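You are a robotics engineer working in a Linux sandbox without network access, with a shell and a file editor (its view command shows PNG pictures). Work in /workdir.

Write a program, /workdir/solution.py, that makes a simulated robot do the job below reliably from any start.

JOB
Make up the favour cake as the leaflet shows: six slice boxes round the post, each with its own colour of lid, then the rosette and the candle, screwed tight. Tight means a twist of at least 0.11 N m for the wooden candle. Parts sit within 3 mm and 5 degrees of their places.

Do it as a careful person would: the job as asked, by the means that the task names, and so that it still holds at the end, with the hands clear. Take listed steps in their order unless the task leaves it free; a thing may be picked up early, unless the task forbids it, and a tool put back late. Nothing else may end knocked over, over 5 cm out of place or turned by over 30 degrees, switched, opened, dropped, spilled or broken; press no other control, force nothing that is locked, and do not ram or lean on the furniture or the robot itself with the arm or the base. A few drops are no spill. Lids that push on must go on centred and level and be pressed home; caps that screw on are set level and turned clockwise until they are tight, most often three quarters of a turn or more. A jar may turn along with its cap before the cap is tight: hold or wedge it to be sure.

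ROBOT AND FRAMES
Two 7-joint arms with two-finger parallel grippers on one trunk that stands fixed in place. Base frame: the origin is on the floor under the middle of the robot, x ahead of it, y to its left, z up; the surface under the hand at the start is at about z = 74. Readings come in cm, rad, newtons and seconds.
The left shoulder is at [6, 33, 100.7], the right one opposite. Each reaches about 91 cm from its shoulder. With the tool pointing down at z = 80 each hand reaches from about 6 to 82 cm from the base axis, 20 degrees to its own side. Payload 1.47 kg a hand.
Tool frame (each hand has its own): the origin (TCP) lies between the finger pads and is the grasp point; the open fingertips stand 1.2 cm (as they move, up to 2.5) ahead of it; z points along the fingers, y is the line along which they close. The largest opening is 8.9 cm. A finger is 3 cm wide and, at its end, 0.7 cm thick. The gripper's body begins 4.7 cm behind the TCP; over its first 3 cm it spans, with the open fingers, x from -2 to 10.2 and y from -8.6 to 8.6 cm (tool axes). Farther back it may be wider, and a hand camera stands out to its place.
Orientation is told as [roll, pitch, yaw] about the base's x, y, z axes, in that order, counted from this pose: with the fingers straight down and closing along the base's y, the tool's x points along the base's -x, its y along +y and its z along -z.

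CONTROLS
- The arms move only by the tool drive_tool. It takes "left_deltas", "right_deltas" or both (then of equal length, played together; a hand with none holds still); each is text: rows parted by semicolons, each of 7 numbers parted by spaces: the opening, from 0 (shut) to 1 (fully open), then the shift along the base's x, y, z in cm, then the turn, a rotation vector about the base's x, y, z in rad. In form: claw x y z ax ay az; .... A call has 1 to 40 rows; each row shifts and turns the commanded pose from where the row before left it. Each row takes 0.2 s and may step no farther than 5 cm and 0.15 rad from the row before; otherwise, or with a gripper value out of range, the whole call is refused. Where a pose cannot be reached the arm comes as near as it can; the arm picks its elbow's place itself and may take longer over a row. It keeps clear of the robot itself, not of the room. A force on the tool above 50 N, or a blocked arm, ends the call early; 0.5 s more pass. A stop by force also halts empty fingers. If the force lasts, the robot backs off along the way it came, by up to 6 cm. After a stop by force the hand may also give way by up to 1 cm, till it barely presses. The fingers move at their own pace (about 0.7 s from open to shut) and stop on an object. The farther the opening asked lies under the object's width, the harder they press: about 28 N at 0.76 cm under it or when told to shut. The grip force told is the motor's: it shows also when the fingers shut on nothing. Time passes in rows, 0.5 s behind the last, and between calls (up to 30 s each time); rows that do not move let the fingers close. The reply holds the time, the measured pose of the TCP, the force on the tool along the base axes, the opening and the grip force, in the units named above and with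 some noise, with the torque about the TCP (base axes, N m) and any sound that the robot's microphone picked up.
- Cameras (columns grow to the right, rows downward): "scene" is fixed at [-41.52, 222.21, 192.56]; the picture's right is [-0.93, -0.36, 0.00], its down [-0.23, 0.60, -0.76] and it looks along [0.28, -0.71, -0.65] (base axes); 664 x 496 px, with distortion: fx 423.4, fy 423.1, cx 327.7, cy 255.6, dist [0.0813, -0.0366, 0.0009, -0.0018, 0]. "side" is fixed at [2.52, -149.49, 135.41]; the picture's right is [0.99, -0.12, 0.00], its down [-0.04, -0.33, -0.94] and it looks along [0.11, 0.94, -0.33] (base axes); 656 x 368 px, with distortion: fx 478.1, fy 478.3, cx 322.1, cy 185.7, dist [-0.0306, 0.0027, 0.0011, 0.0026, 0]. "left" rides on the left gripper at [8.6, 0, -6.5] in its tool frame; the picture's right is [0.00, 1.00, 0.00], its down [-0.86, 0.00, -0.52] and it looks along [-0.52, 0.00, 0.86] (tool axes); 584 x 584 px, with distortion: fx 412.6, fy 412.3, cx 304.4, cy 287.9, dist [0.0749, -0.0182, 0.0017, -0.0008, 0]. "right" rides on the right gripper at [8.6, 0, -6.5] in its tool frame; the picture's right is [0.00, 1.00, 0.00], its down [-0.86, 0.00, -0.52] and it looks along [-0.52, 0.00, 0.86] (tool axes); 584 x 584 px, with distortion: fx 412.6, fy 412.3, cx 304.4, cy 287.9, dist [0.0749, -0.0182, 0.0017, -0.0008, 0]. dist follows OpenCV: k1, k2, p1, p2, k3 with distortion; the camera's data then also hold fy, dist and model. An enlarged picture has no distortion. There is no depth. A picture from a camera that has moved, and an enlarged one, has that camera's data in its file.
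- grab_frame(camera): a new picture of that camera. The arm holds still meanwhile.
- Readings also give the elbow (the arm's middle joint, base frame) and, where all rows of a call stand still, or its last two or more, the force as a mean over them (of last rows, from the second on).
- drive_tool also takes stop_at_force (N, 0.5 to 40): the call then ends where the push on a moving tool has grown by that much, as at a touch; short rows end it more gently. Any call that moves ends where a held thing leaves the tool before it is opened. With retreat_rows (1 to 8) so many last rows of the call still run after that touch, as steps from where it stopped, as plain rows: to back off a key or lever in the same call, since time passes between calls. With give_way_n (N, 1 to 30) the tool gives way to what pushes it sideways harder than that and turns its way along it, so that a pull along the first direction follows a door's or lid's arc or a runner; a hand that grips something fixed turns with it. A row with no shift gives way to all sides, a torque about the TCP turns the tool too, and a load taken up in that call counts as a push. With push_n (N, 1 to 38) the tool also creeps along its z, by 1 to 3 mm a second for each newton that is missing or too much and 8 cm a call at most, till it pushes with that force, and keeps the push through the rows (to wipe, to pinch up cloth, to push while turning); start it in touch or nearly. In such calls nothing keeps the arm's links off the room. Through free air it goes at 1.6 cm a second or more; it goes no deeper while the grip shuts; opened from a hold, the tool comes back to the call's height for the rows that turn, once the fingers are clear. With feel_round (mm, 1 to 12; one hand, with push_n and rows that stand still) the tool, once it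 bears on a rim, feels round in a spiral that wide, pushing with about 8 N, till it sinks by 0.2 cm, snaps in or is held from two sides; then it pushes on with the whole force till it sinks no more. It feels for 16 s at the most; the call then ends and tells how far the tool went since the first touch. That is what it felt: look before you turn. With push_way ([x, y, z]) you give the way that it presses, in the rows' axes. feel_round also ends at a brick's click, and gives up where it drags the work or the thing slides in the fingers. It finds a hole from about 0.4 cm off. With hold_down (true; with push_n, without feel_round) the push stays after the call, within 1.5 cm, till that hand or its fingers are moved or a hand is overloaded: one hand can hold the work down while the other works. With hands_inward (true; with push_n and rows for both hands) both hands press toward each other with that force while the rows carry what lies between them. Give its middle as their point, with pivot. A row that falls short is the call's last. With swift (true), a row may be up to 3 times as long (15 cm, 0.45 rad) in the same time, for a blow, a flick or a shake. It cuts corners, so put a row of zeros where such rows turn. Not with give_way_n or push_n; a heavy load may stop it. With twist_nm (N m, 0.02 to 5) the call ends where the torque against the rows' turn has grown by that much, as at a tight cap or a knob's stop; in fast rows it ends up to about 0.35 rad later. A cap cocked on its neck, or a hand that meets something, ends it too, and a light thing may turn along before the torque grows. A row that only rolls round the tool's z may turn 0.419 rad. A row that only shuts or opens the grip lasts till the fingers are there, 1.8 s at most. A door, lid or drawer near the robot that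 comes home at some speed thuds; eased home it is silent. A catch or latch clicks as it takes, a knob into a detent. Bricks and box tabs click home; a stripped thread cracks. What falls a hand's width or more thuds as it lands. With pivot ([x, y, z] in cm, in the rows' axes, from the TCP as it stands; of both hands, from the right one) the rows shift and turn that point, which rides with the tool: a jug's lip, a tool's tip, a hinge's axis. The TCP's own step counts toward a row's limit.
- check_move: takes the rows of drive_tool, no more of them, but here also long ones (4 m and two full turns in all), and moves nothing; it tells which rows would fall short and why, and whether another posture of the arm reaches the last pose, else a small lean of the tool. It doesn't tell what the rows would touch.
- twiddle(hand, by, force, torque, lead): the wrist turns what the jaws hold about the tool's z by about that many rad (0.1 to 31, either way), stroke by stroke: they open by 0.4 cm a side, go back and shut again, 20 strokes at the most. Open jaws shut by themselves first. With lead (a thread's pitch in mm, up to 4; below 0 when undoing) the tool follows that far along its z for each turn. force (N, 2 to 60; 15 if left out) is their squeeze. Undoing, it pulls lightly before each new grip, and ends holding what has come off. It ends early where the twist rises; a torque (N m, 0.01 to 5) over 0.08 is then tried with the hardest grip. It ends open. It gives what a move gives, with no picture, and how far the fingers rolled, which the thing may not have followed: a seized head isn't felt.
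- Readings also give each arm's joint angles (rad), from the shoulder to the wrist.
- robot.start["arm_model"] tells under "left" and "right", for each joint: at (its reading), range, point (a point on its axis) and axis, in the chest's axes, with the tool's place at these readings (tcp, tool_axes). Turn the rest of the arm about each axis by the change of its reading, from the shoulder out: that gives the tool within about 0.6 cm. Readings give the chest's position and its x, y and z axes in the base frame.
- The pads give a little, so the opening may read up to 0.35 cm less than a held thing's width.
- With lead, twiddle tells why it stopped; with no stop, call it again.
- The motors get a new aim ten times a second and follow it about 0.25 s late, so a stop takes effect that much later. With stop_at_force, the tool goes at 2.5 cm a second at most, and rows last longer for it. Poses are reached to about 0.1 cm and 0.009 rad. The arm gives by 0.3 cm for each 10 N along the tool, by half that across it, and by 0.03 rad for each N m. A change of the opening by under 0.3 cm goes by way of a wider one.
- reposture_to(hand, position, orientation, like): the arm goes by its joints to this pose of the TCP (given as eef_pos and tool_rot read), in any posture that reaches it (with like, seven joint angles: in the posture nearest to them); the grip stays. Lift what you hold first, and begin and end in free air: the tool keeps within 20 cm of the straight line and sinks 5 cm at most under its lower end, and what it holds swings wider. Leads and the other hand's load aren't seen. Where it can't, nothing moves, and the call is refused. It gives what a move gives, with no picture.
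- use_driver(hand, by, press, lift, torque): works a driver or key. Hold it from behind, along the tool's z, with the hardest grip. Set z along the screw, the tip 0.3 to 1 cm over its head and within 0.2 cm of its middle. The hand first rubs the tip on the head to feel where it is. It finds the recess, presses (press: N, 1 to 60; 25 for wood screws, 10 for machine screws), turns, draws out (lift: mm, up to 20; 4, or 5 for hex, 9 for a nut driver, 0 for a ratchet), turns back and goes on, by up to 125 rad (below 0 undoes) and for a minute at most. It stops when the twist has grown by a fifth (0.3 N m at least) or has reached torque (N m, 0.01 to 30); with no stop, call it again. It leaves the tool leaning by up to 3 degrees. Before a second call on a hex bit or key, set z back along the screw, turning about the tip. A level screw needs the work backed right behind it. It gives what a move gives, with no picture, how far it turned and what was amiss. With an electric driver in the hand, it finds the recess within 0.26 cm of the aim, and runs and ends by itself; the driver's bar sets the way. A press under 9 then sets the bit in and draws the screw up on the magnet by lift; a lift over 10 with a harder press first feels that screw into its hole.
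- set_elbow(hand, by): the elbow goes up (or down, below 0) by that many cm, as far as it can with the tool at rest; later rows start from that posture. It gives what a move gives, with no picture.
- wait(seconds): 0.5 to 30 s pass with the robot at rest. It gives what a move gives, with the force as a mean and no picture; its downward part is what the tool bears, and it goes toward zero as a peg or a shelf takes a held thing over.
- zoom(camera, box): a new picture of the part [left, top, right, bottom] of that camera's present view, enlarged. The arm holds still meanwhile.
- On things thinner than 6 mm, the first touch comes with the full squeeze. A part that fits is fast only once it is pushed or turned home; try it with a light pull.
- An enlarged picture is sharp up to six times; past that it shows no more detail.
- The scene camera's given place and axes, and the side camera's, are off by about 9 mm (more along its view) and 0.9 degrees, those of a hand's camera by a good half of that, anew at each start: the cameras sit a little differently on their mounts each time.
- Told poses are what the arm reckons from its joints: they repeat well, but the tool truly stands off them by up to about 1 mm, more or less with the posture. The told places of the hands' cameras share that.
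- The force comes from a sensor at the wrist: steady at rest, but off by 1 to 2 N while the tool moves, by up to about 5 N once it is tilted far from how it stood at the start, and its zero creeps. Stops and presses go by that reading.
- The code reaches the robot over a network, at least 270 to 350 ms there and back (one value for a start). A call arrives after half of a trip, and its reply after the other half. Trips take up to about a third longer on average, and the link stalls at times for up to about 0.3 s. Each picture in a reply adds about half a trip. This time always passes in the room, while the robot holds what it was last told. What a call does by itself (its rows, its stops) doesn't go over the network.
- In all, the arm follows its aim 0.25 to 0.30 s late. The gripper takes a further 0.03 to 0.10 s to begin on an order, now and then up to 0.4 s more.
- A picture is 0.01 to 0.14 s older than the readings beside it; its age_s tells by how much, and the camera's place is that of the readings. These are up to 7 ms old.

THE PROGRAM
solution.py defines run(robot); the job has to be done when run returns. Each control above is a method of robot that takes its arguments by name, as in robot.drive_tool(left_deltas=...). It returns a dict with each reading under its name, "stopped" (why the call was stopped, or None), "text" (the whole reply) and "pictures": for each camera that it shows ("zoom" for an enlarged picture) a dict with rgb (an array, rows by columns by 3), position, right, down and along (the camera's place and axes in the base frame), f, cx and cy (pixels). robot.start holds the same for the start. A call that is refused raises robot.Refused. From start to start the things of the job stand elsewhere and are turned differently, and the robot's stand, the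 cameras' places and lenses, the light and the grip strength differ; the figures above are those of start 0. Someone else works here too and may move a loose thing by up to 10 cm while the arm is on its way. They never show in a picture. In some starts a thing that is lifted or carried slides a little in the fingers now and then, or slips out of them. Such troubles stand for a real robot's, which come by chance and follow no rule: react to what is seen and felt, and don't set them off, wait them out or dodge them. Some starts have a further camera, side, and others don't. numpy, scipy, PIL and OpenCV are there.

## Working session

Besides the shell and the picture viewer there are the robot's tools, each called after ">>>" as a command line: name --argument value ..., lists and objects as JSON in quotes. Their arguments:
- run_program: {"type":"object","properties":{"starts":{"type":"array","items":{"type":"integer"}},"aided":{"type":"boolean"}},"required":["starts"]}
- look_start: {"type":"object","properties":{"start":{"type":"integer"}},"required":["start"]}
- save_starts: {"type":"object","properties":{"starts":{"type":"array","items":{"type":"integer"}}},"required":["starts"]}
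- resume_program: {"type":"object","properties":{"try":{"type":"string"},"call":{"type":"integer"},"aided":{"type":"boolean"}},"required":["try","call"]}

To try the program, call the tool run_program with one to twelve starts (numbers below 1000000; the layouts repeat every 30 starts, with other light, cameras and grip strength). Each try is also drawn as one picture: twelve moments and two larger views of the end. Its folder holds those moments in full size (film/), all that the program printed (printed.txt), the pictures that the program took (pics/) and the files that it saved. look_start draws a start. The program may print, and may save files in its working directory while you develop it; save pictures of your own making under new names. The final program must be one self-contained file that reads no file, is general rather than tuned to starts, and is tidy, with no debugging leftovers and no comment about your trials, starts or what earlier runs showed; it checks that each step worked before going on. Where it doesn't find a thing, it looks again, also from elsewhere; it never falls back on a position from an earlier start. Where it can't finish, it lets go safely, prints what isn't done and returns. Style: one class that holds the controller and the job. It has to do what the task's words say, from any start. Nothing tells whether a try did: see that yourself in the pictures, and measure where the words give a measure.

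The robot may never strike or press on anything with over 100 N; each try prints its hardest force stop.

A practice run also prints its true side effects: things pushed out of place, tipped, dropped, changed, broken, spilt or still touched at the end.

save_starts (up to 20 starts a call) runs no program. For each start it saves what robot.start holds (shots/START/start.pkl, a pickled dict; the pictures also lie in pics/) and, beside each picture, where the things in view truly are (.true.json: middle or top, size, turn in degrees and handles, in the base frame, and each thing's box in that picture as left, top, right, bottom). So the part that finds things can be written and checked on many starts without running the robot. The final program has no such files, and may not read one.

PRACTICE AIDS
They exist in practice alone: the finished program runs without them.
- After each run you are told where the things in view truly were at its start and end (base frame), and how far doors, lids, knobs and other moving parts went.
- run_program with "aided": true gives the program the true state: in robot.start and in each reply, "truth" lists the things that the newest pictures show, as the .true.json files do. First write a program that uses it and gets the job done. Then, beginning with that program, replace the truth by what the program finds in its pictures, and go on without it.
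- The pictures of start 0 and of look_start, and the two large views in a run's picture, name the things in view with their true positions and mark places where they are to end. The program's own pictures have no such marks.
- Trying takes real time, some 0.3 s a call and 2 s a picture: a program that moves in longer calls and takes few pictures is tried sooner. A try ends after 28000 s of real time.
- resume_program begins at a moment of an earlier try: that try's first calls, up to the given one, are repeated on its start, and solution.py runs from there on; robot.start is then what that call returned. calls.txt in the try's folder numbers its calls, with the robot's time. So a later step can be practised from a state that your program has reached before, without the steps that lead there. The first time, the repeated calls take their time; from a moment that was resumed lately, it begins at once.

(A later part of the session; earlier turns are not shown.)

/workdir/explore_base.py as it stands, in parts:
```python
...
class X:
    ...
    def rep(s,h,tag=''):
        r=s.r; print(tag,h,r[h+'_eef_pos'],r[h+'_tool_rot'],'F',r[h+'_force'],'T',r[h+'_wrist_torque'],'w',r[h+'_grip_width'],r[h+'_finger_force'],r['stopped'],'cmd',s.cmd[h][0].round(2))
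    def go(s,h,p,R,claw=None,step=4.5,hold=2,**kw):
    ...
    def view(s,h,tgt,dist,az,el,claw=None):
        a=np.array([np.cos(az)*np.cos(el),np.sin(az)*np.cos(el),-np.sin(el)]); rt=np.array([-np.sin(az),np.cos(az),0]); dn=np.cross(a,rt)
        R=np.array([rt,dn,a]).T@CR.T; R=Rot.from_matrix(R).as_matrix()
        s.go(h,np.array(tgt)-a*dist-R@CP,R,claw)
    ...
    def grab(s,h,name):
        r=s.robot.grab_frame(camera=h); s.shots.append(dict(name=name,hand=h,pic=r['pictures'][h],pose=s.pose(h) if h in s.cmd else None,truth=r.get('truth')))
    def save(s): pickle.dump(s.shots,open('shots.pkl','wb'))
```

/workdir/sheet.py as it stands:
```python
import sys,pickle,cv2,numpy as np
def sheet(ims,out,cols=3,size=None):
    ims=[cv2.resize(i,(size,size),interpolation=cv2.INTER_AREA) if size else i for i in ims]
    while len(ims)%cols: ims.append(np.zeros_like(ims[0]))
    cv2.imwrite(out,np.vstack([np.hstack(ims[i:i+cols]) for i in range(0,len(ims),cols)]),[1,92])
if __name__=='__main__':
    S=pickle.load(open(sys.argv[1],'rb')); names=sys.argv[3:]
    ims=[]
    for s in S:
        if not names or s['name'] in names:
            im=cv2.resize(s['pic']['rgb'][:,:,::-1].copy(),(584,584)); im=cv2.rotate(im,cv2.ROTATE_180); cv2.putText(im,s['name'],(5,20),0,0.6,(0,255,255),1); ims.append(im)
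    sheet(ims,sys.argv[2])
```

View /workdir/view/a.jpg

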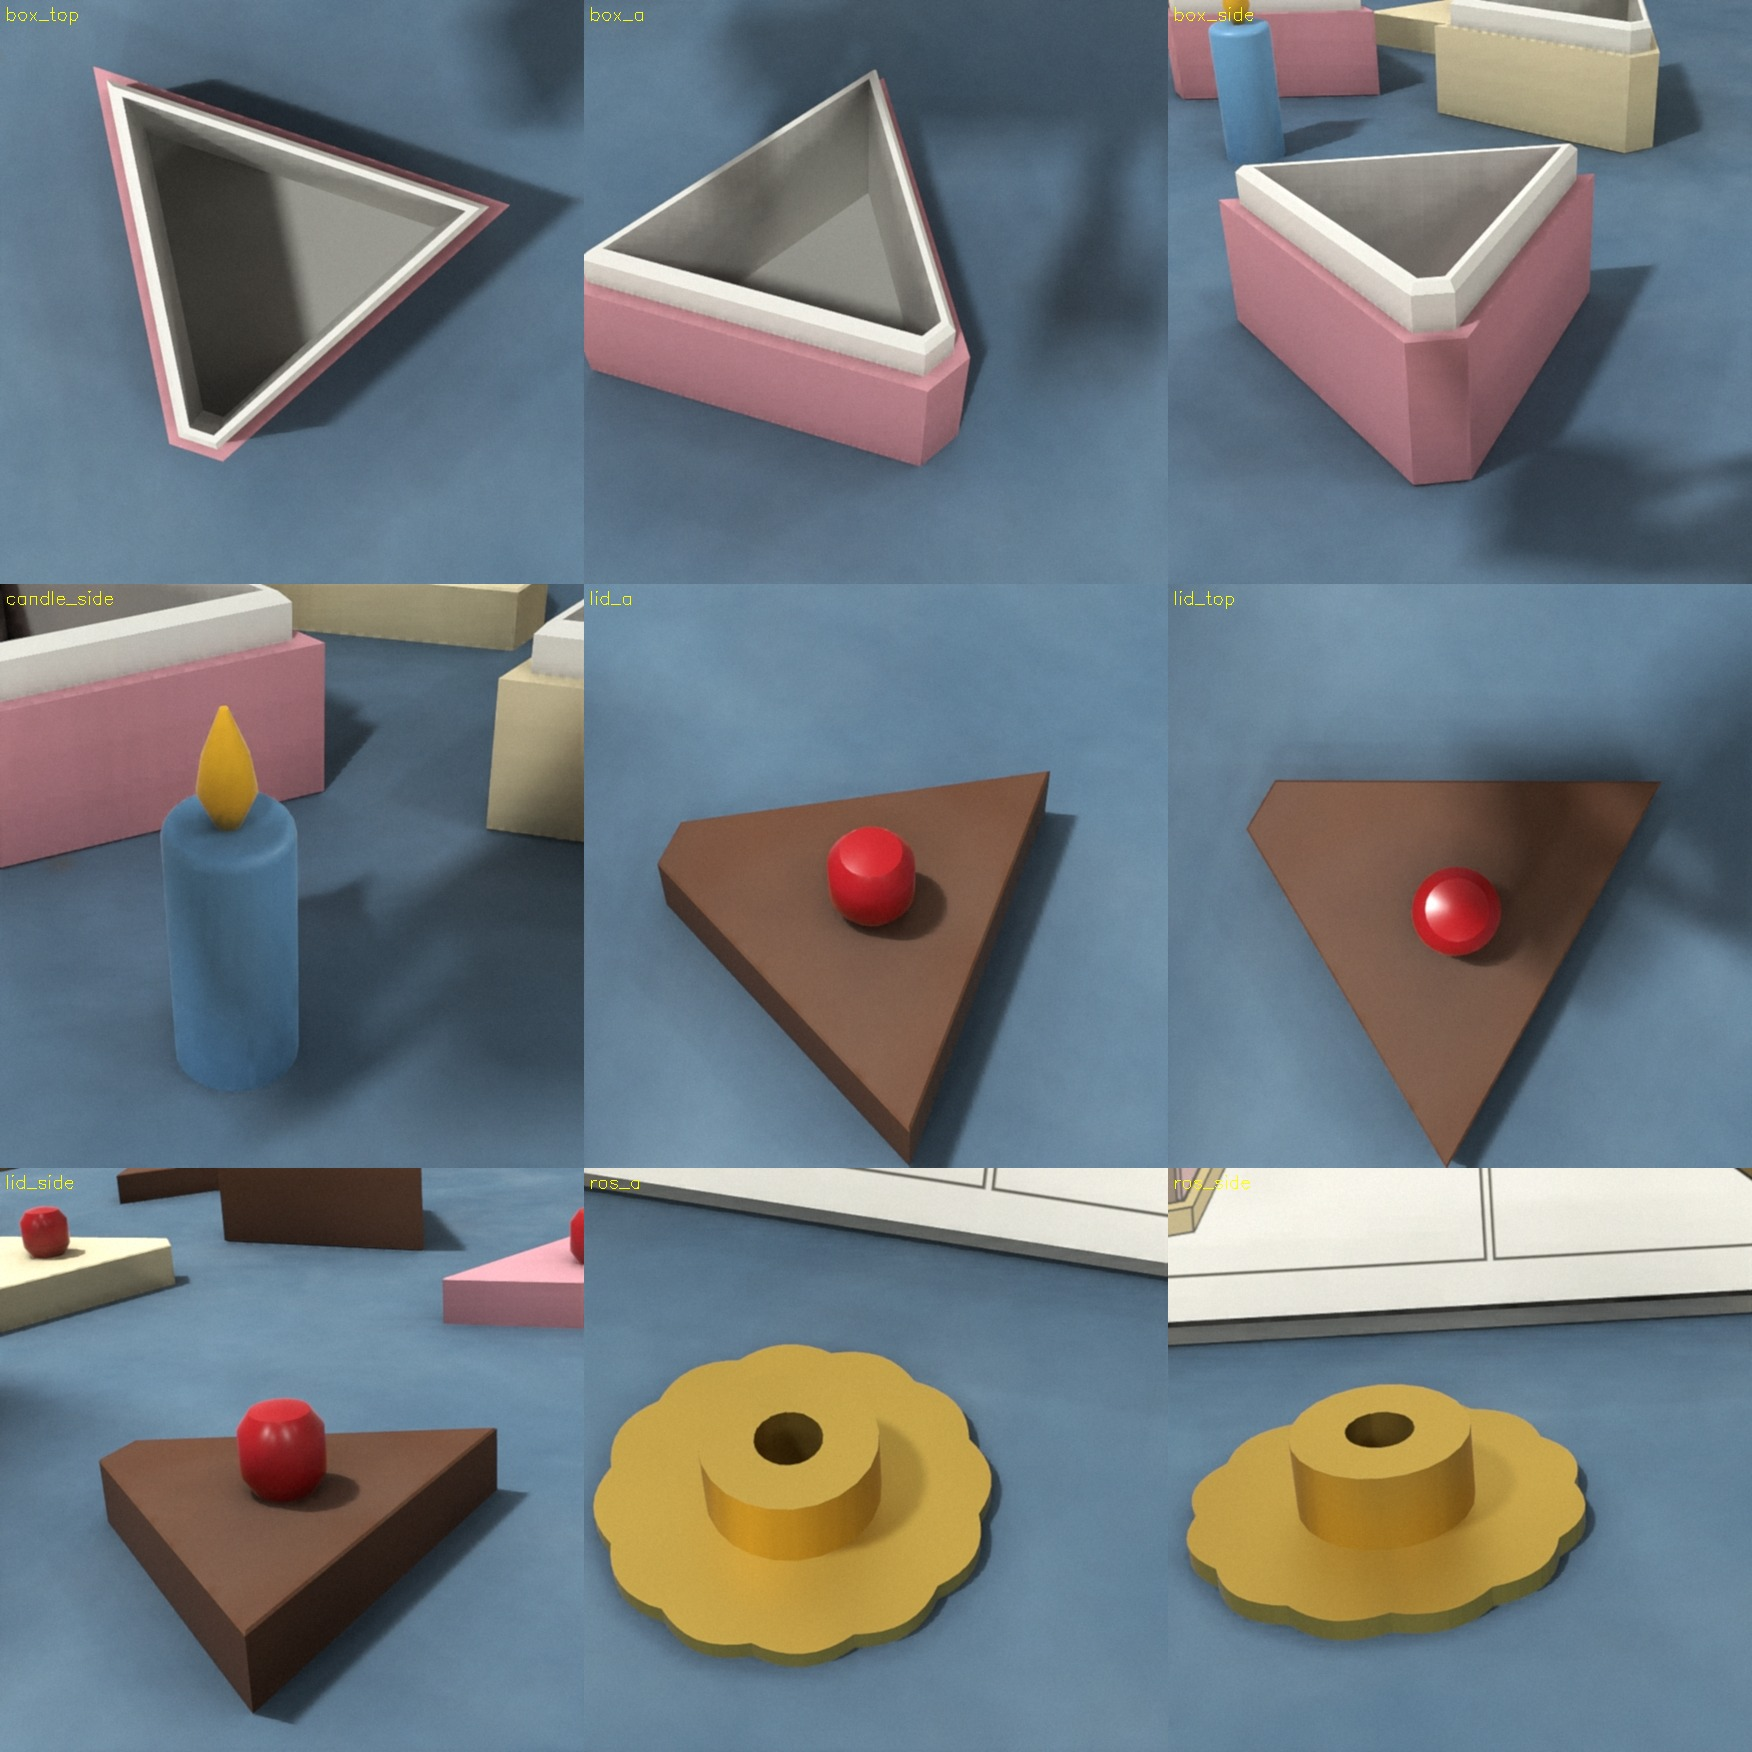

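View /workdir/view/b.jpg

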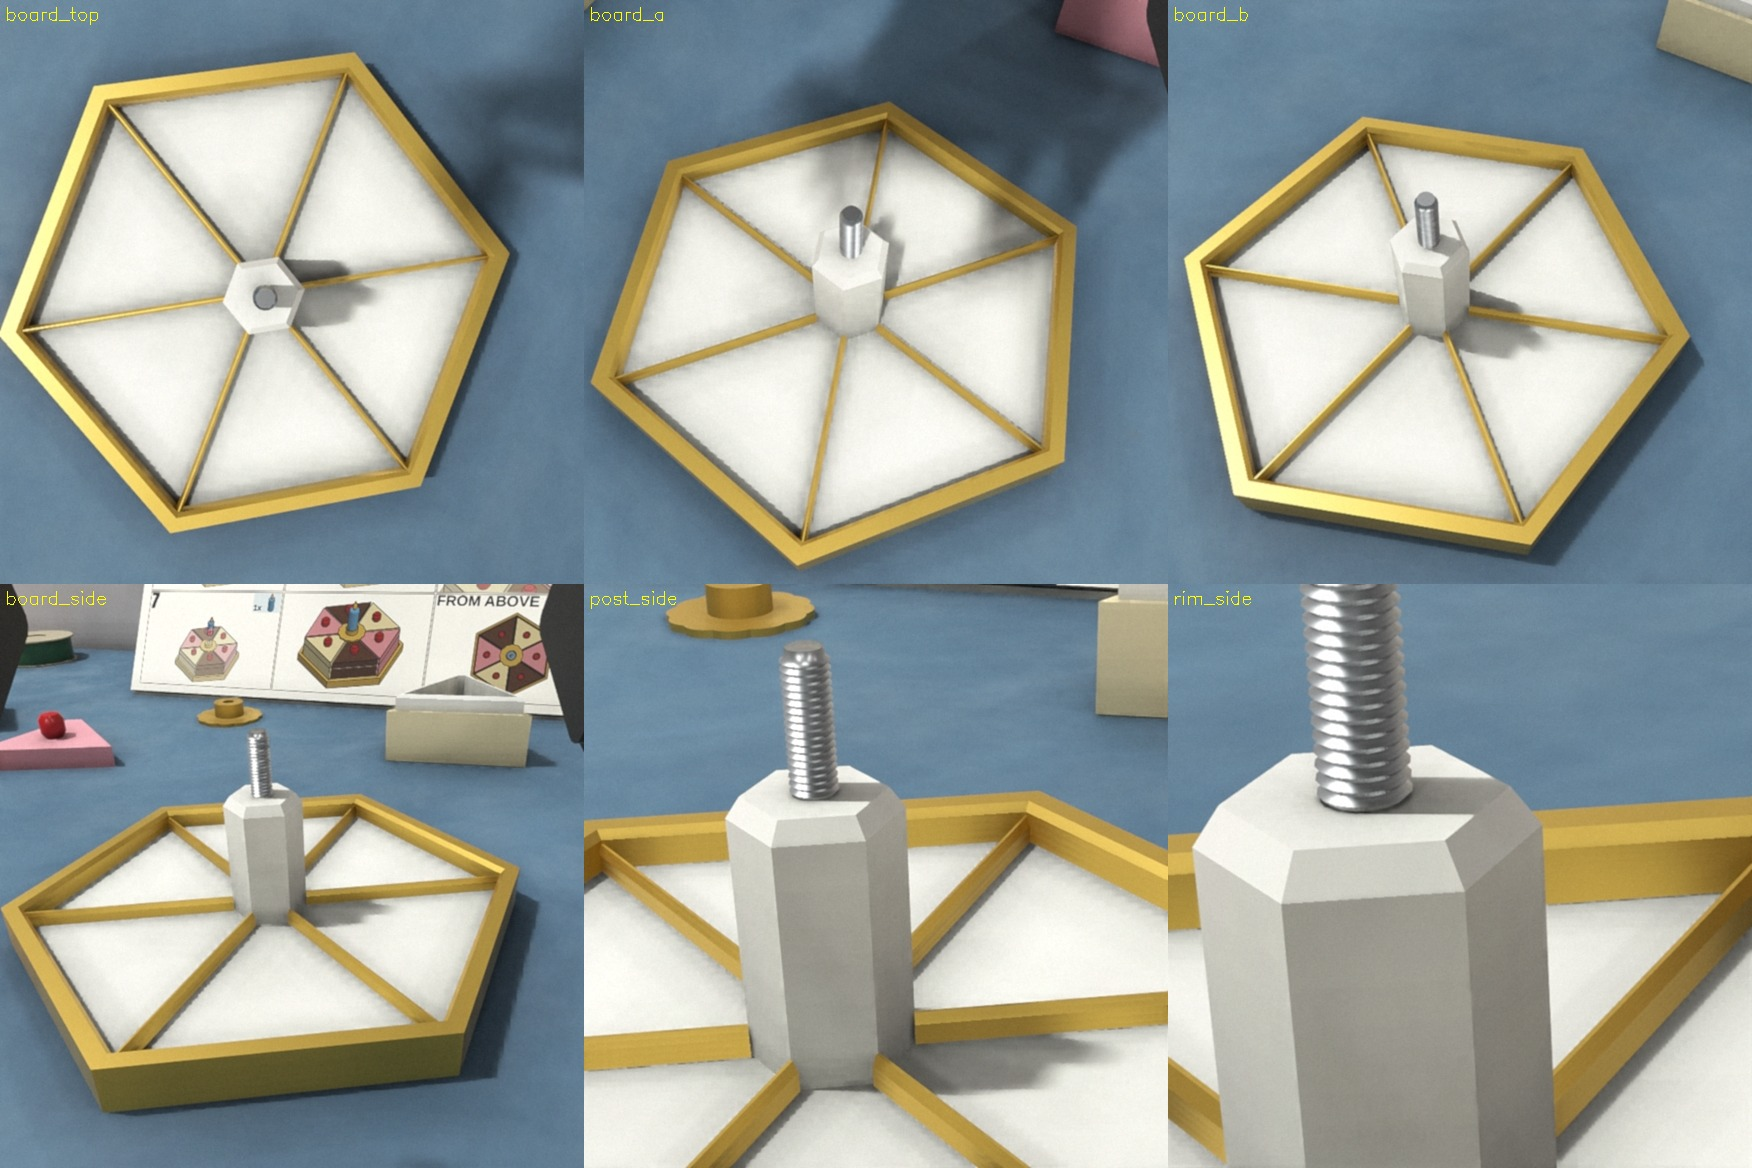

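```bash
cd /workdir; cat > geomfit.py <<'E'
import pickle,numpy as np
from scipy.spatial.transform import Rotation as Rot
from scipy.optimize import least_squares
S={s['name']:s for s in pickle.load(open('runs/004_start0/shots.pkl','rb'))}
off={'box_top':(0,0),'box_a':(584,0),'box_side':(1168,0),'candle_side':(0,584),'lid_a':(584,584),'lid_top':(1168,584),'lid_side':(0,1168),'ros_a':(584,1168),'ros_side':(1168,1168),
'board_top':(0,0),'board_a':(584,0),'board_b':(1168,0),'board_side':(0,584),'post_side':(584,584),'rim_side':(1168,584)}
P=dict(dx=0,dy=0,dz=0,rx=0,ry=0,rz=0,bx=45.7,by=-13.1,byaw=-35,bo=8.95,bh=1.8,studz=8.1,pa=1.2,pz=5.3,pa2=0.9,pz2=5.6,floor=0.8,ri=8.2,
 xx=41.5,xy=-35.9,xyaw=-19,L=6.8,W=9.1,sh=3.4,i1=.25,z1=4.2,i2=.45,z2=4.4,i3=.45,fz=0.2,
 lx=42.9,ly=8.5,lyaw=-86,lh=1.5,kx=1.0,kz=3.2,rox=73.1,roy=1.8,roz=1.4,cx=57.1,cy=-36.2,cz=6.6,tz=74.0)
def hexa(p,a,z):
    t=np.radians(p['byaw']+30+60*np.arange(6)); r=a/np.cos(np.pi/6); return np.c_[p['bx']+r*np.cos(t),p['by']+r*np.sin(t),np.full(6,p['tz']+z)]
def tri(p,k,ins,z):
    L,W=p['L'],p['W']; t=np.tan(np.pi/6); x1=L/2-ins; x0=-L/2+ins; w=lambda x:W/2-(L/2-x)*t-ins/np.cos(np.pi/6)
    q=np.array([[x1,w(x1)],[x0,w(x0)],[x0,-w(x0)],[x1,-w(x1)]]); a=np.radians(p[k+'yaw']); R=np.array([[np.cos(a),-np.sin(a)],[np.sin(a),np.cos(a)]])
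    return np.c_[q@R.T+[p[k+'x'],p[k+'y']],np.full(4,p['tz']+z)]
F=dict(btop=lambda p:hexa(p,p['bo'],p['bh']),bbot=lambda p:hexa(p,p['bo'],0),stud=lambda p:np.array([[p['bx'],p['by'],p['tz']+p['studz']]]),
 post=lambda p:hexa(p,p['pa'],p['pz']),post2=lambda p:hexa(p,p['pa2'],p['pz2']),postb=lambda p:hexa(p,p['pa'],p['floor']),
 xbot=lambda p:tri(p,'x',0,0),xsh=lambda p:tri(p,'x',0,p['sh']),xl1=lambda p:tri(p,'x',p['i1'],p['z1']),xl2=lambda p:tri(p,'x',p['i3'],p['z2']),xfl=lambda p:tri(p,'x',p['i3'],p['fz']),
 ltop=lambda p:tri(p,'l',0,p['lh']),lbot=lambda p:tri(p,'l',0,0),knob=lambda p:np.array([[p['lx']+p['kx']*np.cos(np.radians(p['lyaw'])),p['ly']+p['kx']*np.sin(np.radians(p['lyaw'])),p['tz']+p['kz']]]),
 ros=lambda p:np.array([[p['rox'],p['roy'],p['tz']+p['roz']]]),ctip=lambda p:np.array([[p['cx'],p['cy'],p['tz']+p['cz']]]))
O=[('board_top','btop',[(93,86),(355,52),(509,253),(420,487),(172,533)]),('board_top','stud',[(265,298)]),
('board_a','btop',[(888,102),(1077,227),(1065,461),(799,566),(591,382),(668,161)]),('board_a','stud',[(851,215)]),
('board_b','btop',[(1364,117),(1582,149),(1689,336),(1532,544),(1234,494),(1185,258)]),('board_b','stud',[(1426,199)]),
('board_side','btop',[(92,1070),(465,1034),(519,868),(358,795),(163,807),(2,908)]),('board_side','bbot',[(103,1112),(460,1076)]),('board_side','stud',[(258,733)]),
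('post_side','stud',[(804,648)]),('post_side','post',[(773,848),(868,841),(726,818),(905,808)]),('post_side','post2',[(779,820),(857,815)]),
('rim_side','post',[(1283,904),(1465,892),(1193,846),(1541,826)]),('rim_side','post2',[(1294,851),(1446,841),(1432,746),(1511,786)]),
('box_top','xsh',[(93,67),(510,205),(223,461),(169,444)]),('box_top','xl1',[(107,81),(490,207)]),('box_top','xl2',[(123,97),(465,211),(214,436),(191,429)]),
('box_a','xsh',[(926,391),(969,357)]),('box_a','xbot',[(920,466),(958,430)]),('box_a','xl2',[(603,248),(924,336),(941,323),(873,79)]),('box_a','xfl',[(868,193)]),
('box_side','xsh',[(1219,201),(1405,343),(1468,338),(1594,175)]),('box_side','xbot',[(1414,485),(1472,480),(1238,320),(1590,290)]),('box_side','xl1',[(1411,295),(1455,293)]),
('lid_a','ltop',[(1050,771),(682,823),(658,865),(909,1131)]),('lid_a','lbot',[(667,904),(910,1166)]),('lid_a','knob',[(871,853)]),
('lid_top','ltop',[(1276,780),(1662,782),(1247,829),(1447,1168)]),('lid_top','knob',[(1457,910)]),
('lid_side','ltop',[(100,1463),(135,1442),(497,1428),(245,1637)]),('lid_side','lbot',[(108,1522),(254,1712),(497,1489)]),('lid_side','knob',[(282,1412)]),
('ros_a','ros',[(788,1438)]),('ros_side','ros',[(1379,1429)]),('candle_side','ctip',[(224,707)])]
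def cam(p,n):
    c=S[n]['pic']; R=np.array([c['right'],c['down'],c['along']]).T
    return c['position']+R@[p['dx'],p['dy'],p['dz']],R@Rot.from_rotvec([p['rx'],p['ry'],p['rz']]).as_matrix(),c
def proj(p,n,X):
    t,R,c=cam(p,n); q=(X-t)@R; uv=q[:,:2]/q[:,2:]*c['f']+[c['cx'],c['cy']]
    return 583-uv+off[n]
def back(p,n,uv,z):
    t,R,c=cam(p,n); u=583-(np.array(uv)-off[n]); d=R@np.r_[(u-[c['cx'],c['cy']])/c['f'],1]; return t+d*(z-t[2])/d[2]
K=list(P); x0=np.array([P[k] for k in K],float)
def res(x):
    p=dict(zip(K,x)); r=[]
    for n,f,pts in O:
        uv=proj(p,n,F[f](p))
        for q in pts: d=uv-q; r+=list(d[np.argmin((d**2).sum(1))])
    r+=list((x-x0)*0.3)+[(p['tz']-74)*1000,(p['cx']-57.1)*30,(p['cy']+36.2)*30]
    return np.array(r)
for it in range(2):
    s=least_squares(res,x0 if it==0 else s.x,loss='soft_l1')
p=dict(zip(K,s.x))
if __name__=='__main__':
    print({k:round(float(v),3) for k,v in p.items()}); print('rms',np.sqrt(np.mean(s.fun**2)))
    i=0
    for n,f,pts in O:
        print(n,f,s.fun[i:i+2*len(pts)].round(1)); i+=2*len(pts)
    def px(n,X): t,R,c=cam(p,n); return ((np.array(X)-t)@R)[2]/c['f']
    print('knob dia',88*px('lid_top',F['knob'](p)[0]-[0,0,.5]),'top dia',63*px('lid_top',F['knob'](p)[0]))
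    r=F['ros'](p)[0]; print('hub',181*px('ros_side',r),'hole',69*px('ros_side',r),'disc',398*px('ros_a',r-[0,0,1.1]))
    print('stud',96*px('rim_side',[p['bx'],p['by'],80]),'pitch px .1:',px('rim_side',[p['bx'],p['by'],80]))
    for z in(0,.2,.3,.4): print('ros',z,proj(p,'ros_side',np.array([[p['rox']-1.2,p['roy'],74+z],[p['rox']-2.65,p['roy'],74+z]])).round())
    for z in(0,4.2,4.4,4.6,5.2,5.4): print('candle',z,proj(p,'candle_side',np.array([[p['cx'],p['cy'],74+z],[p['cx']-.77,p['cy']+.64,74+z]])).round(),px('candle_side',[p['cx'],p['cy'],74+z]))
    for z in(.5,.6,.7,.8,.9): print('floor',z,proj(p,'post_side',hexa(p,p['pa'],z)).round().tolist())
    for z in (.6,.8,1.2,1.5): print('rim',z,[np.round(np.hypot(*(back(p,'board_top',uv,74+z)[:2]-[p['bx'],p['by']]))*.866,2) for uv in[(109,105),(348,73),(488,256),(409,471),(180,512),(22,330)]])
E
python3 geomfit.py
```

```text
{'dx': -0.34, 'dy': 0.518, 'dz': -0.03, 'rx': 0.011, 'ry': -0.019, 'rz': 0.006, 'bx': 45.675, 'by': -13.146, 'byaw': -35.242, 'bo': 9.145, 'bh': 1.66, 'studz': 8.182, 'pa': 1.288, 'pz': 5.408, 'pa2': 1.073, 'pz2': 5.778, 'floor': 0.8, 'ri': 8.2, 'xx': 41.515, 'xy': -35.967, 'xyaw': -18.782, 'L': 6.972, 'W': 9.205, 'sh': 3.441, 'i1': 0.286, 'z1': 4.276, 'i2': 0.45, 'z2': 4.479, 'i3': 0.553, 'fz': 0.354, 'lx': 42.723, 'ly': 8.454, 'lyaw': -85.431, 'lh': 1.47, 'kx': 1.051, 'kz': 3.171, 'rox': 72.972, 'roy': 1.878, 'roz': 1.469, 'cx': 57.084, 'cy': -36.217, 'cz': 6.638, 'tz': 74.0}
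rms 1.3052738790573297
board_top btop [ 4.1  0.5  1.6 -0.   2.4 -0.8  2.7 -2.9  2.1 -2. ]
board_top stud [3.7 0.2]
board_a btop [ 1.1 -0.9 -0.8 -0.9 -1.2 -0.1 -1.1 -1.1  0.4  0.4 -0.1 -0.2]
board_a stud [ 1.  -1.5]
board_b btop [-1.6 -0.4  0.5 -0.5  0.9  0.4 -0.1  0.7  1.4  1.5 -0.4  0.7]
board_b stud [0.9 0.8]
board_side btop [-0.6  0.9 -2.1  0.1 -1.2  0.6  0.6 -1.4 -3.  -0.9 -2.4 -0.2]
board_side bbot [-0.2 -0.2 -2.1 -1.4]
board_side stud [-1.  -1.9]
post_side stud [0.2 0.5]
post_side post [-1.6 -0.6 -2.6  0.2 -0.5 -0.2 -0.1 -1.6]
post_side post2 [-1.7 -0.2 -1.4 -0.2]
rim_side post [-0.   0.3 -0.   0.4  1.1  1.1  0.4 -1. ]
rim_side post2 [ 0.3 -0.   0.   0.3 -0.2 -1.   0.   0.8]
box_top xsh [ 2.5  2.  -1.7  0.8  1.3 -0.9  3.  -1.1]
box_top xl1 [ 0.4 -0.4 -0.2  0.3]
box_top xl2 [ 0.5  1.2  1.   0.6  1.5 -0.2  0.  -1.3]
box_a xsh [2.4 0.5 0.7 0.8]
box_a xbot [ 0.3  0.4 -1.   5.3]
box_a xl2 [ 0.2  0.4 -0.7  0.7  1.5 -1.3 -3.6 -0.9]
box_a xfl [0.1 0. ]
box_side xsh [-0.3 -2.4  0.1  0.1 -0.8 -0.1 -1.6 -1.3]
box_side xbot [-0.6  0.3 -1.9 -0.2 -0.3 -0.7 -3.6  1.9]
box_side xl1 [-0.1  0.7  0.6 -0.8]
lid_a ltop [ 0.1  2.9 -1.5  1.8 -1.   1.4  0.1  5.9]
lid_a lbot [-0.9  2.5 -1.3  4.4]
lid_a knob [0.1 3.6]
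lid_top ltop [-0.1 -1.5  1.  -2.1  0.2 -1.9  0.3 -0.9]
lid_top knob [ 1.5 -0.8]
lid_side ltop [ 0.  -3.1  0.9 -1.7 -0.1  0.   1.3 -0.1]
lid_side lbot [ 1.  -1.9  0.2  1.8  0.1 -0.8]
lid_side knob [-1.8 -0.5]
ros_a ros [0.6 0.3]
ros_side ros [-0.7 -0.2]
candle_side ctip [-0.3  0. ]
knob dia 1.7310996712579632 top dia 1.2137907177400815
hub 2.4418546052166556 hole 0.9308727500549681 disc 5.512999023056995
stud 0.8133678573903962 pitch px .1: 0.008472581847816628
ros 0 [[1384. 1570.]
 [1380. 1637.]]
ros 0.2 [[1383. 1557.]
 [1379. 1625.]]
ros 0.3 [[1383. 1551.]
 [1378. 1618.]]
ros 0.4 [[1382. 1545.]
 [1378. 1612.]]
candle 0 [[ 235. 1040.]
 [ 241. 1083.]] 0.01666146273641574
candle 4.2 [[228. 842.]
 [235. 884.]] 0.015073622432655165
candle 4.4 [[228. 832.]
 [234. 874.]] 0.014998010989618947
candle 4.6 [[228. 821.]
 [234. 863.]] 0.014922399546582732
candle 5.2 [[227. 789.]
 [233. 830.]] 0.014695565217474076
candle 5.4 [[226. 778.]
 [233. 819.]] 0.014619953774437857
floor 0.5 [[869.0, 1020.0], [791.0, 1026.0], [751.0, 1066.0], [794.0, 1103.0], [879.0, 1096.0], [914.0, 1053.0]]
floor 0.6 [[869.0, 1016.0], [791.0, 1022.0], [751.0, 1062.0], [794.0, 1098.0], [879.0, 1092.0], [914.0, 1049.0]]
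floor 0.7 [[869.0, 1011.0], [790.0, 1017.0], [750.0, 1057.0], [793.0, 1094.0], [878.0, 1087.0], [914.0, 1044.0]]
floor 0.8 [[868.0, 1007.0], [790.0, 1013.0], [750.0, 1052.0], [793.0, 1089.0], [878.0, 1082.0], [914.0, 1040.0]]
floor 0.9 [[868.0, 1002.0], [789.0, 1008.0], [749.0, 1048.0], [792.0, 1084.0], [878.0, 1077.0], [913.0, 1035.0]]
rim 0.6 [np.float64(8.67), np.float64(8.6), np.float64(8.54), np.float64(8.75), np.float64(8.74), np.float64(8.78)]
rim 0.8 [np.float64(8.62), np.float64(8.55), np.float64(8.49), np.float64(8.69), np.float64(8.68), np.float64(8.73)]
rim 1.2 [np.float64(8.52), np.float64(8.45), np.float64(8.38), np.float64(8.57), np.float64(8.57), np.float64(8.62)]
rim 1.5 [np.float64(8.45), np.float64(8.38), np.float64(8.3), np.float64(8.48), np.float64(8.48), np.float64(8.54)]
```

```bash
cd /workdir; sed -i "s/P=dict(dx=0,/P=dict(fs=0,dx=0,/; s/uv=q\[:,:2\]\/q\[:,2:\]\*c\['f'\]/uv=q[:,:2]\/q[:,2:]*c['f']*(1+p['fs'])/; s/(u-\[c\['cx'\],c\['cy'\]\])\/c\['f'\]/(u-[c['cx'],c['cy']])\/c['f']\/(1+p['fs'])/; s/@R)\[2\]\/c\['f'\]/@R)[2]\/c['f']\/(1+p['fs'])/" geomfit.py; python3 geomfit.py | grep -v "^floor\|^ros \|^candle [0-9]\|^ \[" | cut -c1-900; cat runs/004_start0/pics/00*zoom.json; grep -h -o '"f": [0-9.]*, "cx": [0-9.]*, "cy": [0-9.]*' shots/*/pics/000_right.json | sort | uniq -c
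```

```text
{'fs': -0.01, 'dx': -0.328, 'dy': 0.521, 'dz': 0.101, 'rx': 0.011, 'ry': -0.019, 'rz': 0.007, 'bx': 45.678, 'by': -13.14, 'byaw': -35.257, 'bo': 9.188, 'bh': 1.673, 'studz': 8.207, 'pa': 1.294, 'pz': 5.421, 'pa2': 1.078, 'pz2': 5.794, 'floor': 0.8, 'ri': 8.2, 'xx': 41.515, 'xy': -35.965, 'xyaw': -18.806, 'L': 7.007, 'W': 9.251, 'sh': 3.451, 'i1': 0.29, 'z1': 4.286, 'i2': 0.45, 'z2': 4.492, 'i3': 0.559, 'fz': 0.359, 'lx': 42.721, 'ly': 8.459, 'lyaw': -85.461, 'lh': 1.473, 'kx': 1.055, 'kz': 3.173, 'rox': 72.969, 'roy': 1.887, 'roz': 1.47, 'cx': 57.084, 'cy': -36.217, 'cz': 6.655, 'tz': 74.0}
rms 1.2959590180176004
board_top btop [ 4.2  0.6  1.6  0.2  2.1 -0.8  2.5 -3.2  2.2 -2.2]
board_top stud [3.7 0.2]
board_a btop [ 0.9 -0.5 -1.3 -0.7 -1.5 -0.1 -1.2 -0.9  0.3  0.4  0.1  0. ]
board_a stud [ 0.8 -1.3]
board_b btop [-1.3 -0.2  0.2 -0.4  0.7  0.1  0.1  0.6  1.3  1.3 -0.1  0.5]
board_b stud [1.  0.7]
board_side btop [-1.4  1.3 -1.5  0.2 -1.5  0.2  0.4 -1.5 -2.7 -1.  -2.5 -0.5]
board_side bbot [-0.8  0.3 -1.6 -1.3]
board_side stud [-1.  -1.9]
post_side stud [0.1 0.5]
post_side post [-1.6 -0.6 -2.6  0.2 -0.5 -0.1 -0.1 -1.5]
post_side post2 [-1.7 -0.2 -1.4 -0.2]
rim_side post [-0.   0.3  0.   0.3  1.2  1.2  0.4 -0.9]
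rim_side post2 [ 0.3 -0.1  0.1  0.2 -0.2 -0.8  0.1  0.9]
box_top xsh [ 2.4  1.8 -1.6  0.8  1.1 -0.7  2.8 -0.9]
box_top xl1 [ 0.4 -0.4 -0.2  0.3]
box_top xl2 [ 0.5  1.1  1.   0.7  1.3 -0.2 -0.  -1.2]
box_a xsh [2.6 0.6 0.9 0.9]
box_a xbot [ 0.3  0.2 -1.1  5.1]
box_a xl2 [ 0.1  0.4 -0.6  0.7  1.5 -1.2 -3.8 -0.7]
box_a xfl [-0.1 -0. ]
box_side xsh [-0.3 -2.5  0.1  0.1 -0.7 -0.1 -1.7 -1.5]
box_side xbot [-0.6  0.2 -1.8 -0.3 -0.2 -1.1 -3.7  1.5]
box_side xl1 [-0.1  0.7  0.6 -0.8]
lid_a ltop [-0.   3.  -1.2  1.7 -0.8  1.2  0.1  5.9]
lid_a lbot [-0.6  2.2 -1.3  4.1]
lid_a knob [0.1 3.8]
lid_top ltop [-0.1 -1.5  1.  -1.9  0.2 -1.9  0.3 -0.8]
lid_top knob [ 1.5 -0.8]
lid_side ltop [ 0.1 -3.5  1.  -2.  -0.2 -0.4  1.2  0.2]
lid_side lbot [ 1.1 -2.5  0.1  2.   0.  -1.5]
lid_side knob [-1.9 -0.5]
ros_a ros [0.6 0.3]
ros_side ros [-0.7 -0.2]
candle_side ctip [-0.3  0. ]
knob dia 1.7394827508520045 top dia 1.219527921322467
hub 2.4536711138274985 hole 0.9353773859342397 disc 5.546816081158144
stud 0.8174224725672227 pitch px .1: 0.008514817422575236
rim 0.6 [np.float64(8.72), np.float64(8.65), np.float64(8.6), np.float64(8.81), np.float64(8.8), np.float64(8.83)]
rim 0.8 [np.float64(8.67), np.float64(8.6), np.float64(8.54), np.float64(8.75), np.float64(8.74), np.float64(8.78)]
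rim 1.2 [np.float64(8.57), np.float64(8.5), np.float64(8.43), np.float64(8.63), np.float64(8.62), np.float64(8.67)]
rim 1.5 [np.float64(8.5), np.float64(8.43), np.float64(8.35), np.float64(8.54), np.float64(8.53), np.float64(8.59)]
{"position": [40.56, -36.11, 100.18], "right": [0.0019, 1.0, 0.0029], "down": [0.9993, -0.0021, 0.0376], "along": [0.0376, 0.0029, -0.9992], "f": 1080.6, "cx": 292.8, "cy": 297.2, "age_s": 0.032}{"position": [34.59, -24.06, 95.85], "right": [0.8667, 0.499, 0.0019], "down": [0.4074, -0.7097, 0.5748], "along": [0.2882, -0.4973, -0.8183], "f": 1080.6, "cx": 295.3, "cy": 294.6, "age_s": 0.051}{"position": [24.04, -28.42, 87.07], "right": [0.4181, 0.9082, 0.0209], "down": [0.4361, -0.2208, 0.8723], "along": [0.7969, -0.3556, -0.4884], "f": 988.9, "cx": 284.4, "cy": 302.7, "age_s": 0.041}     30 "f": 412.6, "cx": 304.4, "cy": 287.9
```

```bash
cd /workdir; sed -i "s/(p\['tz'\]-74)\*1000,/(p['tz']-74)*1000,(p['bo']-8.95)*1000,p['fs']*3000,/" geomfit.py; python3 geomfit.py | grep -v "^ \[" | cut -c1-900 | grep -v "^box\|^lid\|^board\|^post\|^rim_"
```

```text
{'fs': 0.0, 'dx': -0.351, 'dy': 0.445, 'dz': 0.551, 'rx': 0.009, 'ry': -0.018, 'rz': 0.005, 'bx': 45.679, 'by': -13.174, 'byaw': -35.145, 'bo': 8.95, 'bh': 1.651, 'studz': 8.022, 'pa': 1.26, 'pz': 5.308, 'pa2': 1.051, 'pz2': 5.671, 'floor': 0.8, 'ri': 8.2, 'xx': 41.505, 'xy': -35.976, 'xyaw': -18.774, 'L': 6.808, 'W': 8.992, 'sh': 3.386, 'i1': 0.282, 'z1': 4.2, 'i2': 0.45, 'z2': 4.382, 'i3': 0.537, 'fz': 0.365, 'lx': 42.738, 'ly': 8.426, 'lyaw': -85.327, 'lh': 1.477, 'kx': 1.034, 'kz': 3.134, 'rox': 72.982, 'roy': 1.838, 'roz': 1.448, 'cx': 57.08, 'cy': -36.221, 'cz': 6.533, 'tz': 74.0}
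rms 1.3819821802171988
ros_a ros [1.  0.4]
ros_side ros [-1.2 -0.3]
candle_side ctip [-0.3  0. ]
knob dia 1.6921242315292022 top dia 1.185889011013249
hub 2.3858237568001073 hole 0.9095129238630243 disc 5.414141246745025
stud 0.7935461528635721 pitch px .1: 0.008266105758995543
ros 0 [[1384. 1572.]
ros 0.2 [[1383. 1559.]
ros 0.3 [[1382. 1553.]
ros 0.4 [[1381. 1546.]
candle 0 [[ 235. 1042.]
candle 4.2 [[228. 839.]
candle 4.4 [[228. 829.]
candle 4.6 [[227. 818.]
candle 5.2 [[226. 785.]
candle 5.4 [[226. 773.]
floor 0.5 [[869.0, 1021.0], [791.0, 1027.0], [751.0, 1067.0], [794.0, 1104.0], [879.0, 1097.0], [914.0, 1054.0]]
floor 0.6 [[869.0, 1016.0], [790.0, 1022.0], [751.0, 1062.0], [793.0, 1099.0], [878.0, 1092.0], [914.0, 1049.0]]
floor 0.7 [[868.0, 1012.0], [790.0, 1018.0], [750.0, 1057.0], [793.0, 1094.0], [878.0, 1087.0], [914.0, 1045.0]]
floor 0.8 [[868.0, 1007.0], [790.0, 1013.0], [750.0, 1053.0], [792.0, 1089.0], [878.0, 1082.0], [913.0, 1040.0]]
floor 0.9 [[868.0, 1002.0], [789.0, 1008.0], [749.0, 1048.0], [792.0, 1084.0], [878.0, 1078.0], [913.0, 1035.0]]
rim 0.6 [np.float64(8.51), np.float64(8.43), np.float64(8.39), np.float64(8.6), np.float64(8.6), np.float64(8.63)]
rim 0.8 [np.float64(8.46), np.float64(8.38), np.float64(8.33), np.float64(8.54), np.float64(8.54), np.float64(8.57)]
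rim 1.2 [np.float64(8.36), np.float64(8.28), np.float64(8.22), np.float64(8.42), np.float64(8.42), np.float64(8.47)]
rim 1.5 [np.float64(8.29), np.float64(8.21), np.float64(8.14), np.float64(8.33), np.float64(8.34), np.float64(8.39)]
```

```bash
cd /workdir; cat >> explore_base.py <<'E'
    def truth(s):
        r=s.robot.grab_frame(camera='scene'); t=r['truth']; t=t['things'] if isinstance(t,dict) else t; return t
    def show(s,*names):
        for i,t in enumerate(s.truth()):
            if i in names: print('   TRUE',t['name'],t['centre'],t['yaw'],t['tilt'],t['foot_top_z'])
    def grip(s,h,c):
        s.claw[h]=c; s.r=s.robot.drive_tool(**{h+'_deltas':'%.3f 0 0 0 0 0 0; %.3f 0 0 0 0 0 0; %.3f 0 0 0 0 0 0'%(c,c,c)}); s.rep(h,'grip')
E
cat explore_base.py > solution.py; cat >> solution.py <<'E'
def run(robot):
    x=X(robot); D=np.radians
    x.go('left',[45,15,100],[0,0,0.0])
    x.view('right',[42,15,105],34,D(90),D(15)); x.grab('right','grip_side_open')
    x.go('left',[45,15,100],[0,0,D(90)]); x.grab('right','grip_front_open')
    x.grip('left',0.3); x.grab('right','grip_front_03'); x.grab('left','own_03')
    x.grip('left',0.0); x.grab('right','grip_front_0');  x.grab('left','own_0')
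    x.go('left',[35,45,105],[0,0,D(90)],1)
    h='right'
    x.go(h,[41.5,-30,100],[0,0,0])
    T=x.truth(); b=T[7]; B=T[0]
    def at(c,yaw,r): return np.array(c[:2])+r*np.array([np.cos(D(yaw)),np.sin(D(yaw))])
    p=at(b['centre'],b['yaw'],3.4-0.265); psi=D(b['yaw']-90)
    x.go(h,[*p,86],[0,0,psi],0.25); x.grab(h,'pre')
    x.go(h,[*p,78.3],[0,0,psi],step=1.5); x.grip(h,0); x.show(7)
    x.go(h,[*p,87],[0,0,psi],step=2); x.grab(h,'held'); x.show(7)
    p=at(B['centre'],B['yaw'],4.75+3.4-0.265); psi=D(B['yaw']-90)
    x.go(h,[*p,87],[0,0,psi]); x.grab(h,'over'); x.show(7)
    x.go(h,[*p,81],[0,0,psi],step=1.5,stop_at_force=4); x.grab(h,'low'); x.show(7)
    x.go(h,[*p,78.8],[0,0,psi],step=.3,stop_at_force=4); x.show(7,0)
    x.grip(h,0.25); x.go(h,[*p,88],[0,0,psi],step=2); x.show(7,0); x.grab(h,'placed')
    x.save()
E
```

```text
(no output)
```

>>> run_program --starts '[0]' --aided true

```text
start 0: the program ran to its end; ended at 55 s after 34 calls; force stops 0; side effects: none; picture: runs/005_start0/film.png
truly, at the start (base frame, cm): cake board middle [45.7, -13.1, 78.0], turned -35.0 degrees; pink slice box middle [64.9, -38.5, 76.2], turned -86.0 degrees; pink slice lid middle [62.1, 9.8, 75.6], turned -160.0 degrees; cream slice box middle [54.2, -47.9, 76.2], turned 0.0 degrees; cream slice lid middle [54.7, 27.1, 75.6], turned 141.0 degrees; brown slice box middle [67.2, 23.7, 76.2], turned -167.0 degrees; brown slice lid middle [72.4, 37.7, 75.6], turned 122.0 degrees; pink slice box middle [41.5, -35.9, 76.2], turned -19.0 degrees; pink slice lid middle [78.7, -36.0, 75.6], turned -161.0 degrees; cream slice box middle [69.8, -17.3, 76.2], turned -174.0 degrees; cream slice lid middle [64.6, -49.3, 75.6], turned 2.0 degrees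; brown slice box middle [56.2, 44.0, 76.2], turned -37.0 degrees; brown slice lid middle [42.9, 8.5, 75.6], turned -86.0 degrees; gold rosette middle [73.1, 1.8, 74.7], turned -102.0 degrees; wooden candle middle [57.1, -36.2, 77.3], turned -76.0 degrees
truly, at the end (base frame, cm): cake board middle [45.7, -13.1, 78.0], turned -36.0 degrees; pink slice box middle [64.9, -38.5, 76.2], turned -86.0 degrees; pink slice lid middle [62.1, 9.8, 75.6], turned -160.0 degrees; cream slice box middle [54.2, -47.9, 76.2], turned 0.0 degrees; cream slice lid middle [54.7, 27.1, 75.6], turned 141.0 degrees; brown slice box middle [67.2, 23.7, 76.2], turned -167.0 degrees; brown slice lid middle [72.4, 37.7, 75.6], turned 122.0 degrees; pink slice box middle [49.6, -15.9, 77.0], turned -36.0 degrees; pink slice lid middle [78.7, -36.0, 75.6], turned -161.0 degrees; cream slice box middle [69.8, -17.3, 76.2], turned -174.0 degrees; cream slice lid middle [64.6, -49.3, 75.6], turned 2.0 degrees; brown slice box middle [56.2, 44.0, 76.2], turned -37.0 degrees; brown slice lid middle [42.9, 8.5, 75.6], turned -86.0 degrees; gold rosette middle [73.1, 1.8, 74.7], turned -102.0 degrees; wooden candle middle [57.1, -36.2, 77.3], turned -76.0 degrees; leaflet middle [87.9, -6.5, 87.3], turned -90.0 degrees
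[0.0, 0.3, 0.0] T [-0.03, 0.01, 0.01] w 8.88 0.1 None cmd [ 45.  15. 100.]
grip left [44.96, 14.96, 100.06] [0.002, 0.0, 1.571] F [-0.1, 0.2, 0.1] T [-0.02, 0.0, 0.01] w 2.67 0.1 None cmd [ 45.  15. 100.]
grip left [44.96, 14.97, 100.06] [0.002, 0.0, 1.571] F [0.0, 0.1, 0.1] T [-0.01, 0.01, 0.01] w 0.0 22.8 None cmd [ 45.  15. 100.]
 left [34.95, 45.04, 105.0] [-0.002, 0.0, 1.573] F [-0.1, 0.0, 0.0] T [0.01, -0.02, 0.0] w 8.88 0.1 None cmd [ 35.  45. 105.]
 right [41.25, -30.64, 99.88] [-0.021, 0.019, -0.052] F [0.0, 0.1, 0.6] T [-0.01, -0.02, 0.01] w 8.88 0.0 None cmd [ 41.5 -30.  100. ]
 right [44.19, -37.51, 85.95] [-0.025, 0.017, -1.96] F [-0.2, 0.1, 0.3] T [-0.02, -0.04, -0.01] w 2.28 0.1 None cmd [ 44.46 -36.92  86.  ]
 right [44.21, -37.48, 78.23] [-0.025, 0.019, -1.96] F [0.4, 0.3, 0.3] T [-0.05, 0.06, 0.0] w 2.28 0.0 None cmd [ 44.46 -36.92  78.3 ]
grip right [44.21, -37.47, 78.25] [-0.023, 0.017, -1.96] F [0.0, 0.4, 0.4] T [-0.05, 0.01, -0.01] w 0.56 26.7 None cmd [ 44.46 -36.92  78.3 ]
   TRUE pink slice box [41.4, -35.7, 76.3] -22.0 2 [74.0, 78.6]
 right [44.24, -37.48, 86.95] [-0.019, 0.019, -1.958] F [0.1, 0.3, 0.0] T [-0.05, 0.0, 0.0] w 0.56 27.2 None cmd [ 44.46 -36.92  87.  ]
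   TRUE pink slice box [41.5, -35.7, 85.0] -22.0 2 [82.7, 87.3]
 right [51.93, -18.17, 86.9] [-0.021, 0.019, -2.236] F [0.0, 0.3, -0.2] T [-0.05, 0.0, -0.01] w 0.56 27.0 None cmd [ 52.16 -17.62  87.  ]
   TRUE pink slice box [49.7, -15.7, 84.9] -38.0 2 [82.6, 87.2]
 right [51.94, -18.18, 80.91] [-0.021, 0.019, -2.236] F [0.0, 0.2, 0.3] T [-0.03, -0.02, 0.0] w 0.56 26.4 None cmd [ 52.16 -17.62  81.  ]
   TRUE pink slice box [49.7, -15.7, 78.9] -38.0 2 [76.6, 81.2]
 right [51.93, -18.11, 79.73] [-0.021, 0.021, -2.234] F [0.0, 0.8, 0.1] T [-0.05, 0.02, 0.03] w 0.56 26.5 stopped in row 7 (right hand): the force on the tool changed by as much as was asked; the commanded pose now lies on the row's line, as far along as the tool got cmd [ 52.16 -17.62  78.8 ]
   TRUE cake board [45.7, -13.1, 78.0] -36.0 0 [74.0, 82.1]
   TRUE pink slice box [49.7, -15.7, 77.7] -38.0 2 [75.4, 80.1]
grip right [51.93, -18.12, 79.73] [-0.021, 0.023, -2.232] F [-0.1, 0.3, 0.1] T [-0.04, -0.02, -0.01] w 2.2 0.1 None cmd [ 51.93 -18.11  79.73]
 right [52.18, -17.7, 88.04] [-0.004, 0.0, -2.185] F [-0.1, 0.2, 0.1] T [-0.03, -0.02, 0.0] w 2.2 0.0 None cmd [ 52.16 -17.62  88.  ]
   TRUE cake board [45.7, -13.1, 78.0] -36.0 0 [74.0, 82.1]
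   TRUE pink slice box [49.6, -15.9, 77.0] -36.0 0 [74.8, 79.2]
```

```bash
cd /workdir; head -4 runs/005_start0/printed.txt; python3 sheet.py runs/005_start0/shots.pkl view/a.jpg grip_side_open grip_front_open grip_front_03 grip_front_0 own_03 pre held over low
```

```text
 left [44.93, 15.03, 100.04] [0.0, 0.0, 0.002] F [-0.1, 0.0, -0.2] T [-0.02, -0.01, 0.0] w 8.88 0.2 None cmd [ 45.  15. 100.]
 right [41.71, -7.85, 115.09] [0.026, -0.745, 1.499] F [-0.4, -0.3, 0.0] T [0.04, -0.05, -0.05] w 8.88 0.0 None cmd [ 42.    -7.14 115.08]
 left [44.96, 14.96, 100.06] [0.002, 0.0, 1.571] F [0.0, 0.3, 0.0] T [-0.03, 0.01, 0.01] w 8.88 0.1 None cmd [ 45.  15. 100.]
grip left [44.96, 14.96, 100.06] [0.002, 0.0, 1.571] F [-0.1, 0.2, 0.1] T [-0.02, 0.0, 0.01] w 2.67 0.1 None cmd [ 45.  15. 100.]
```

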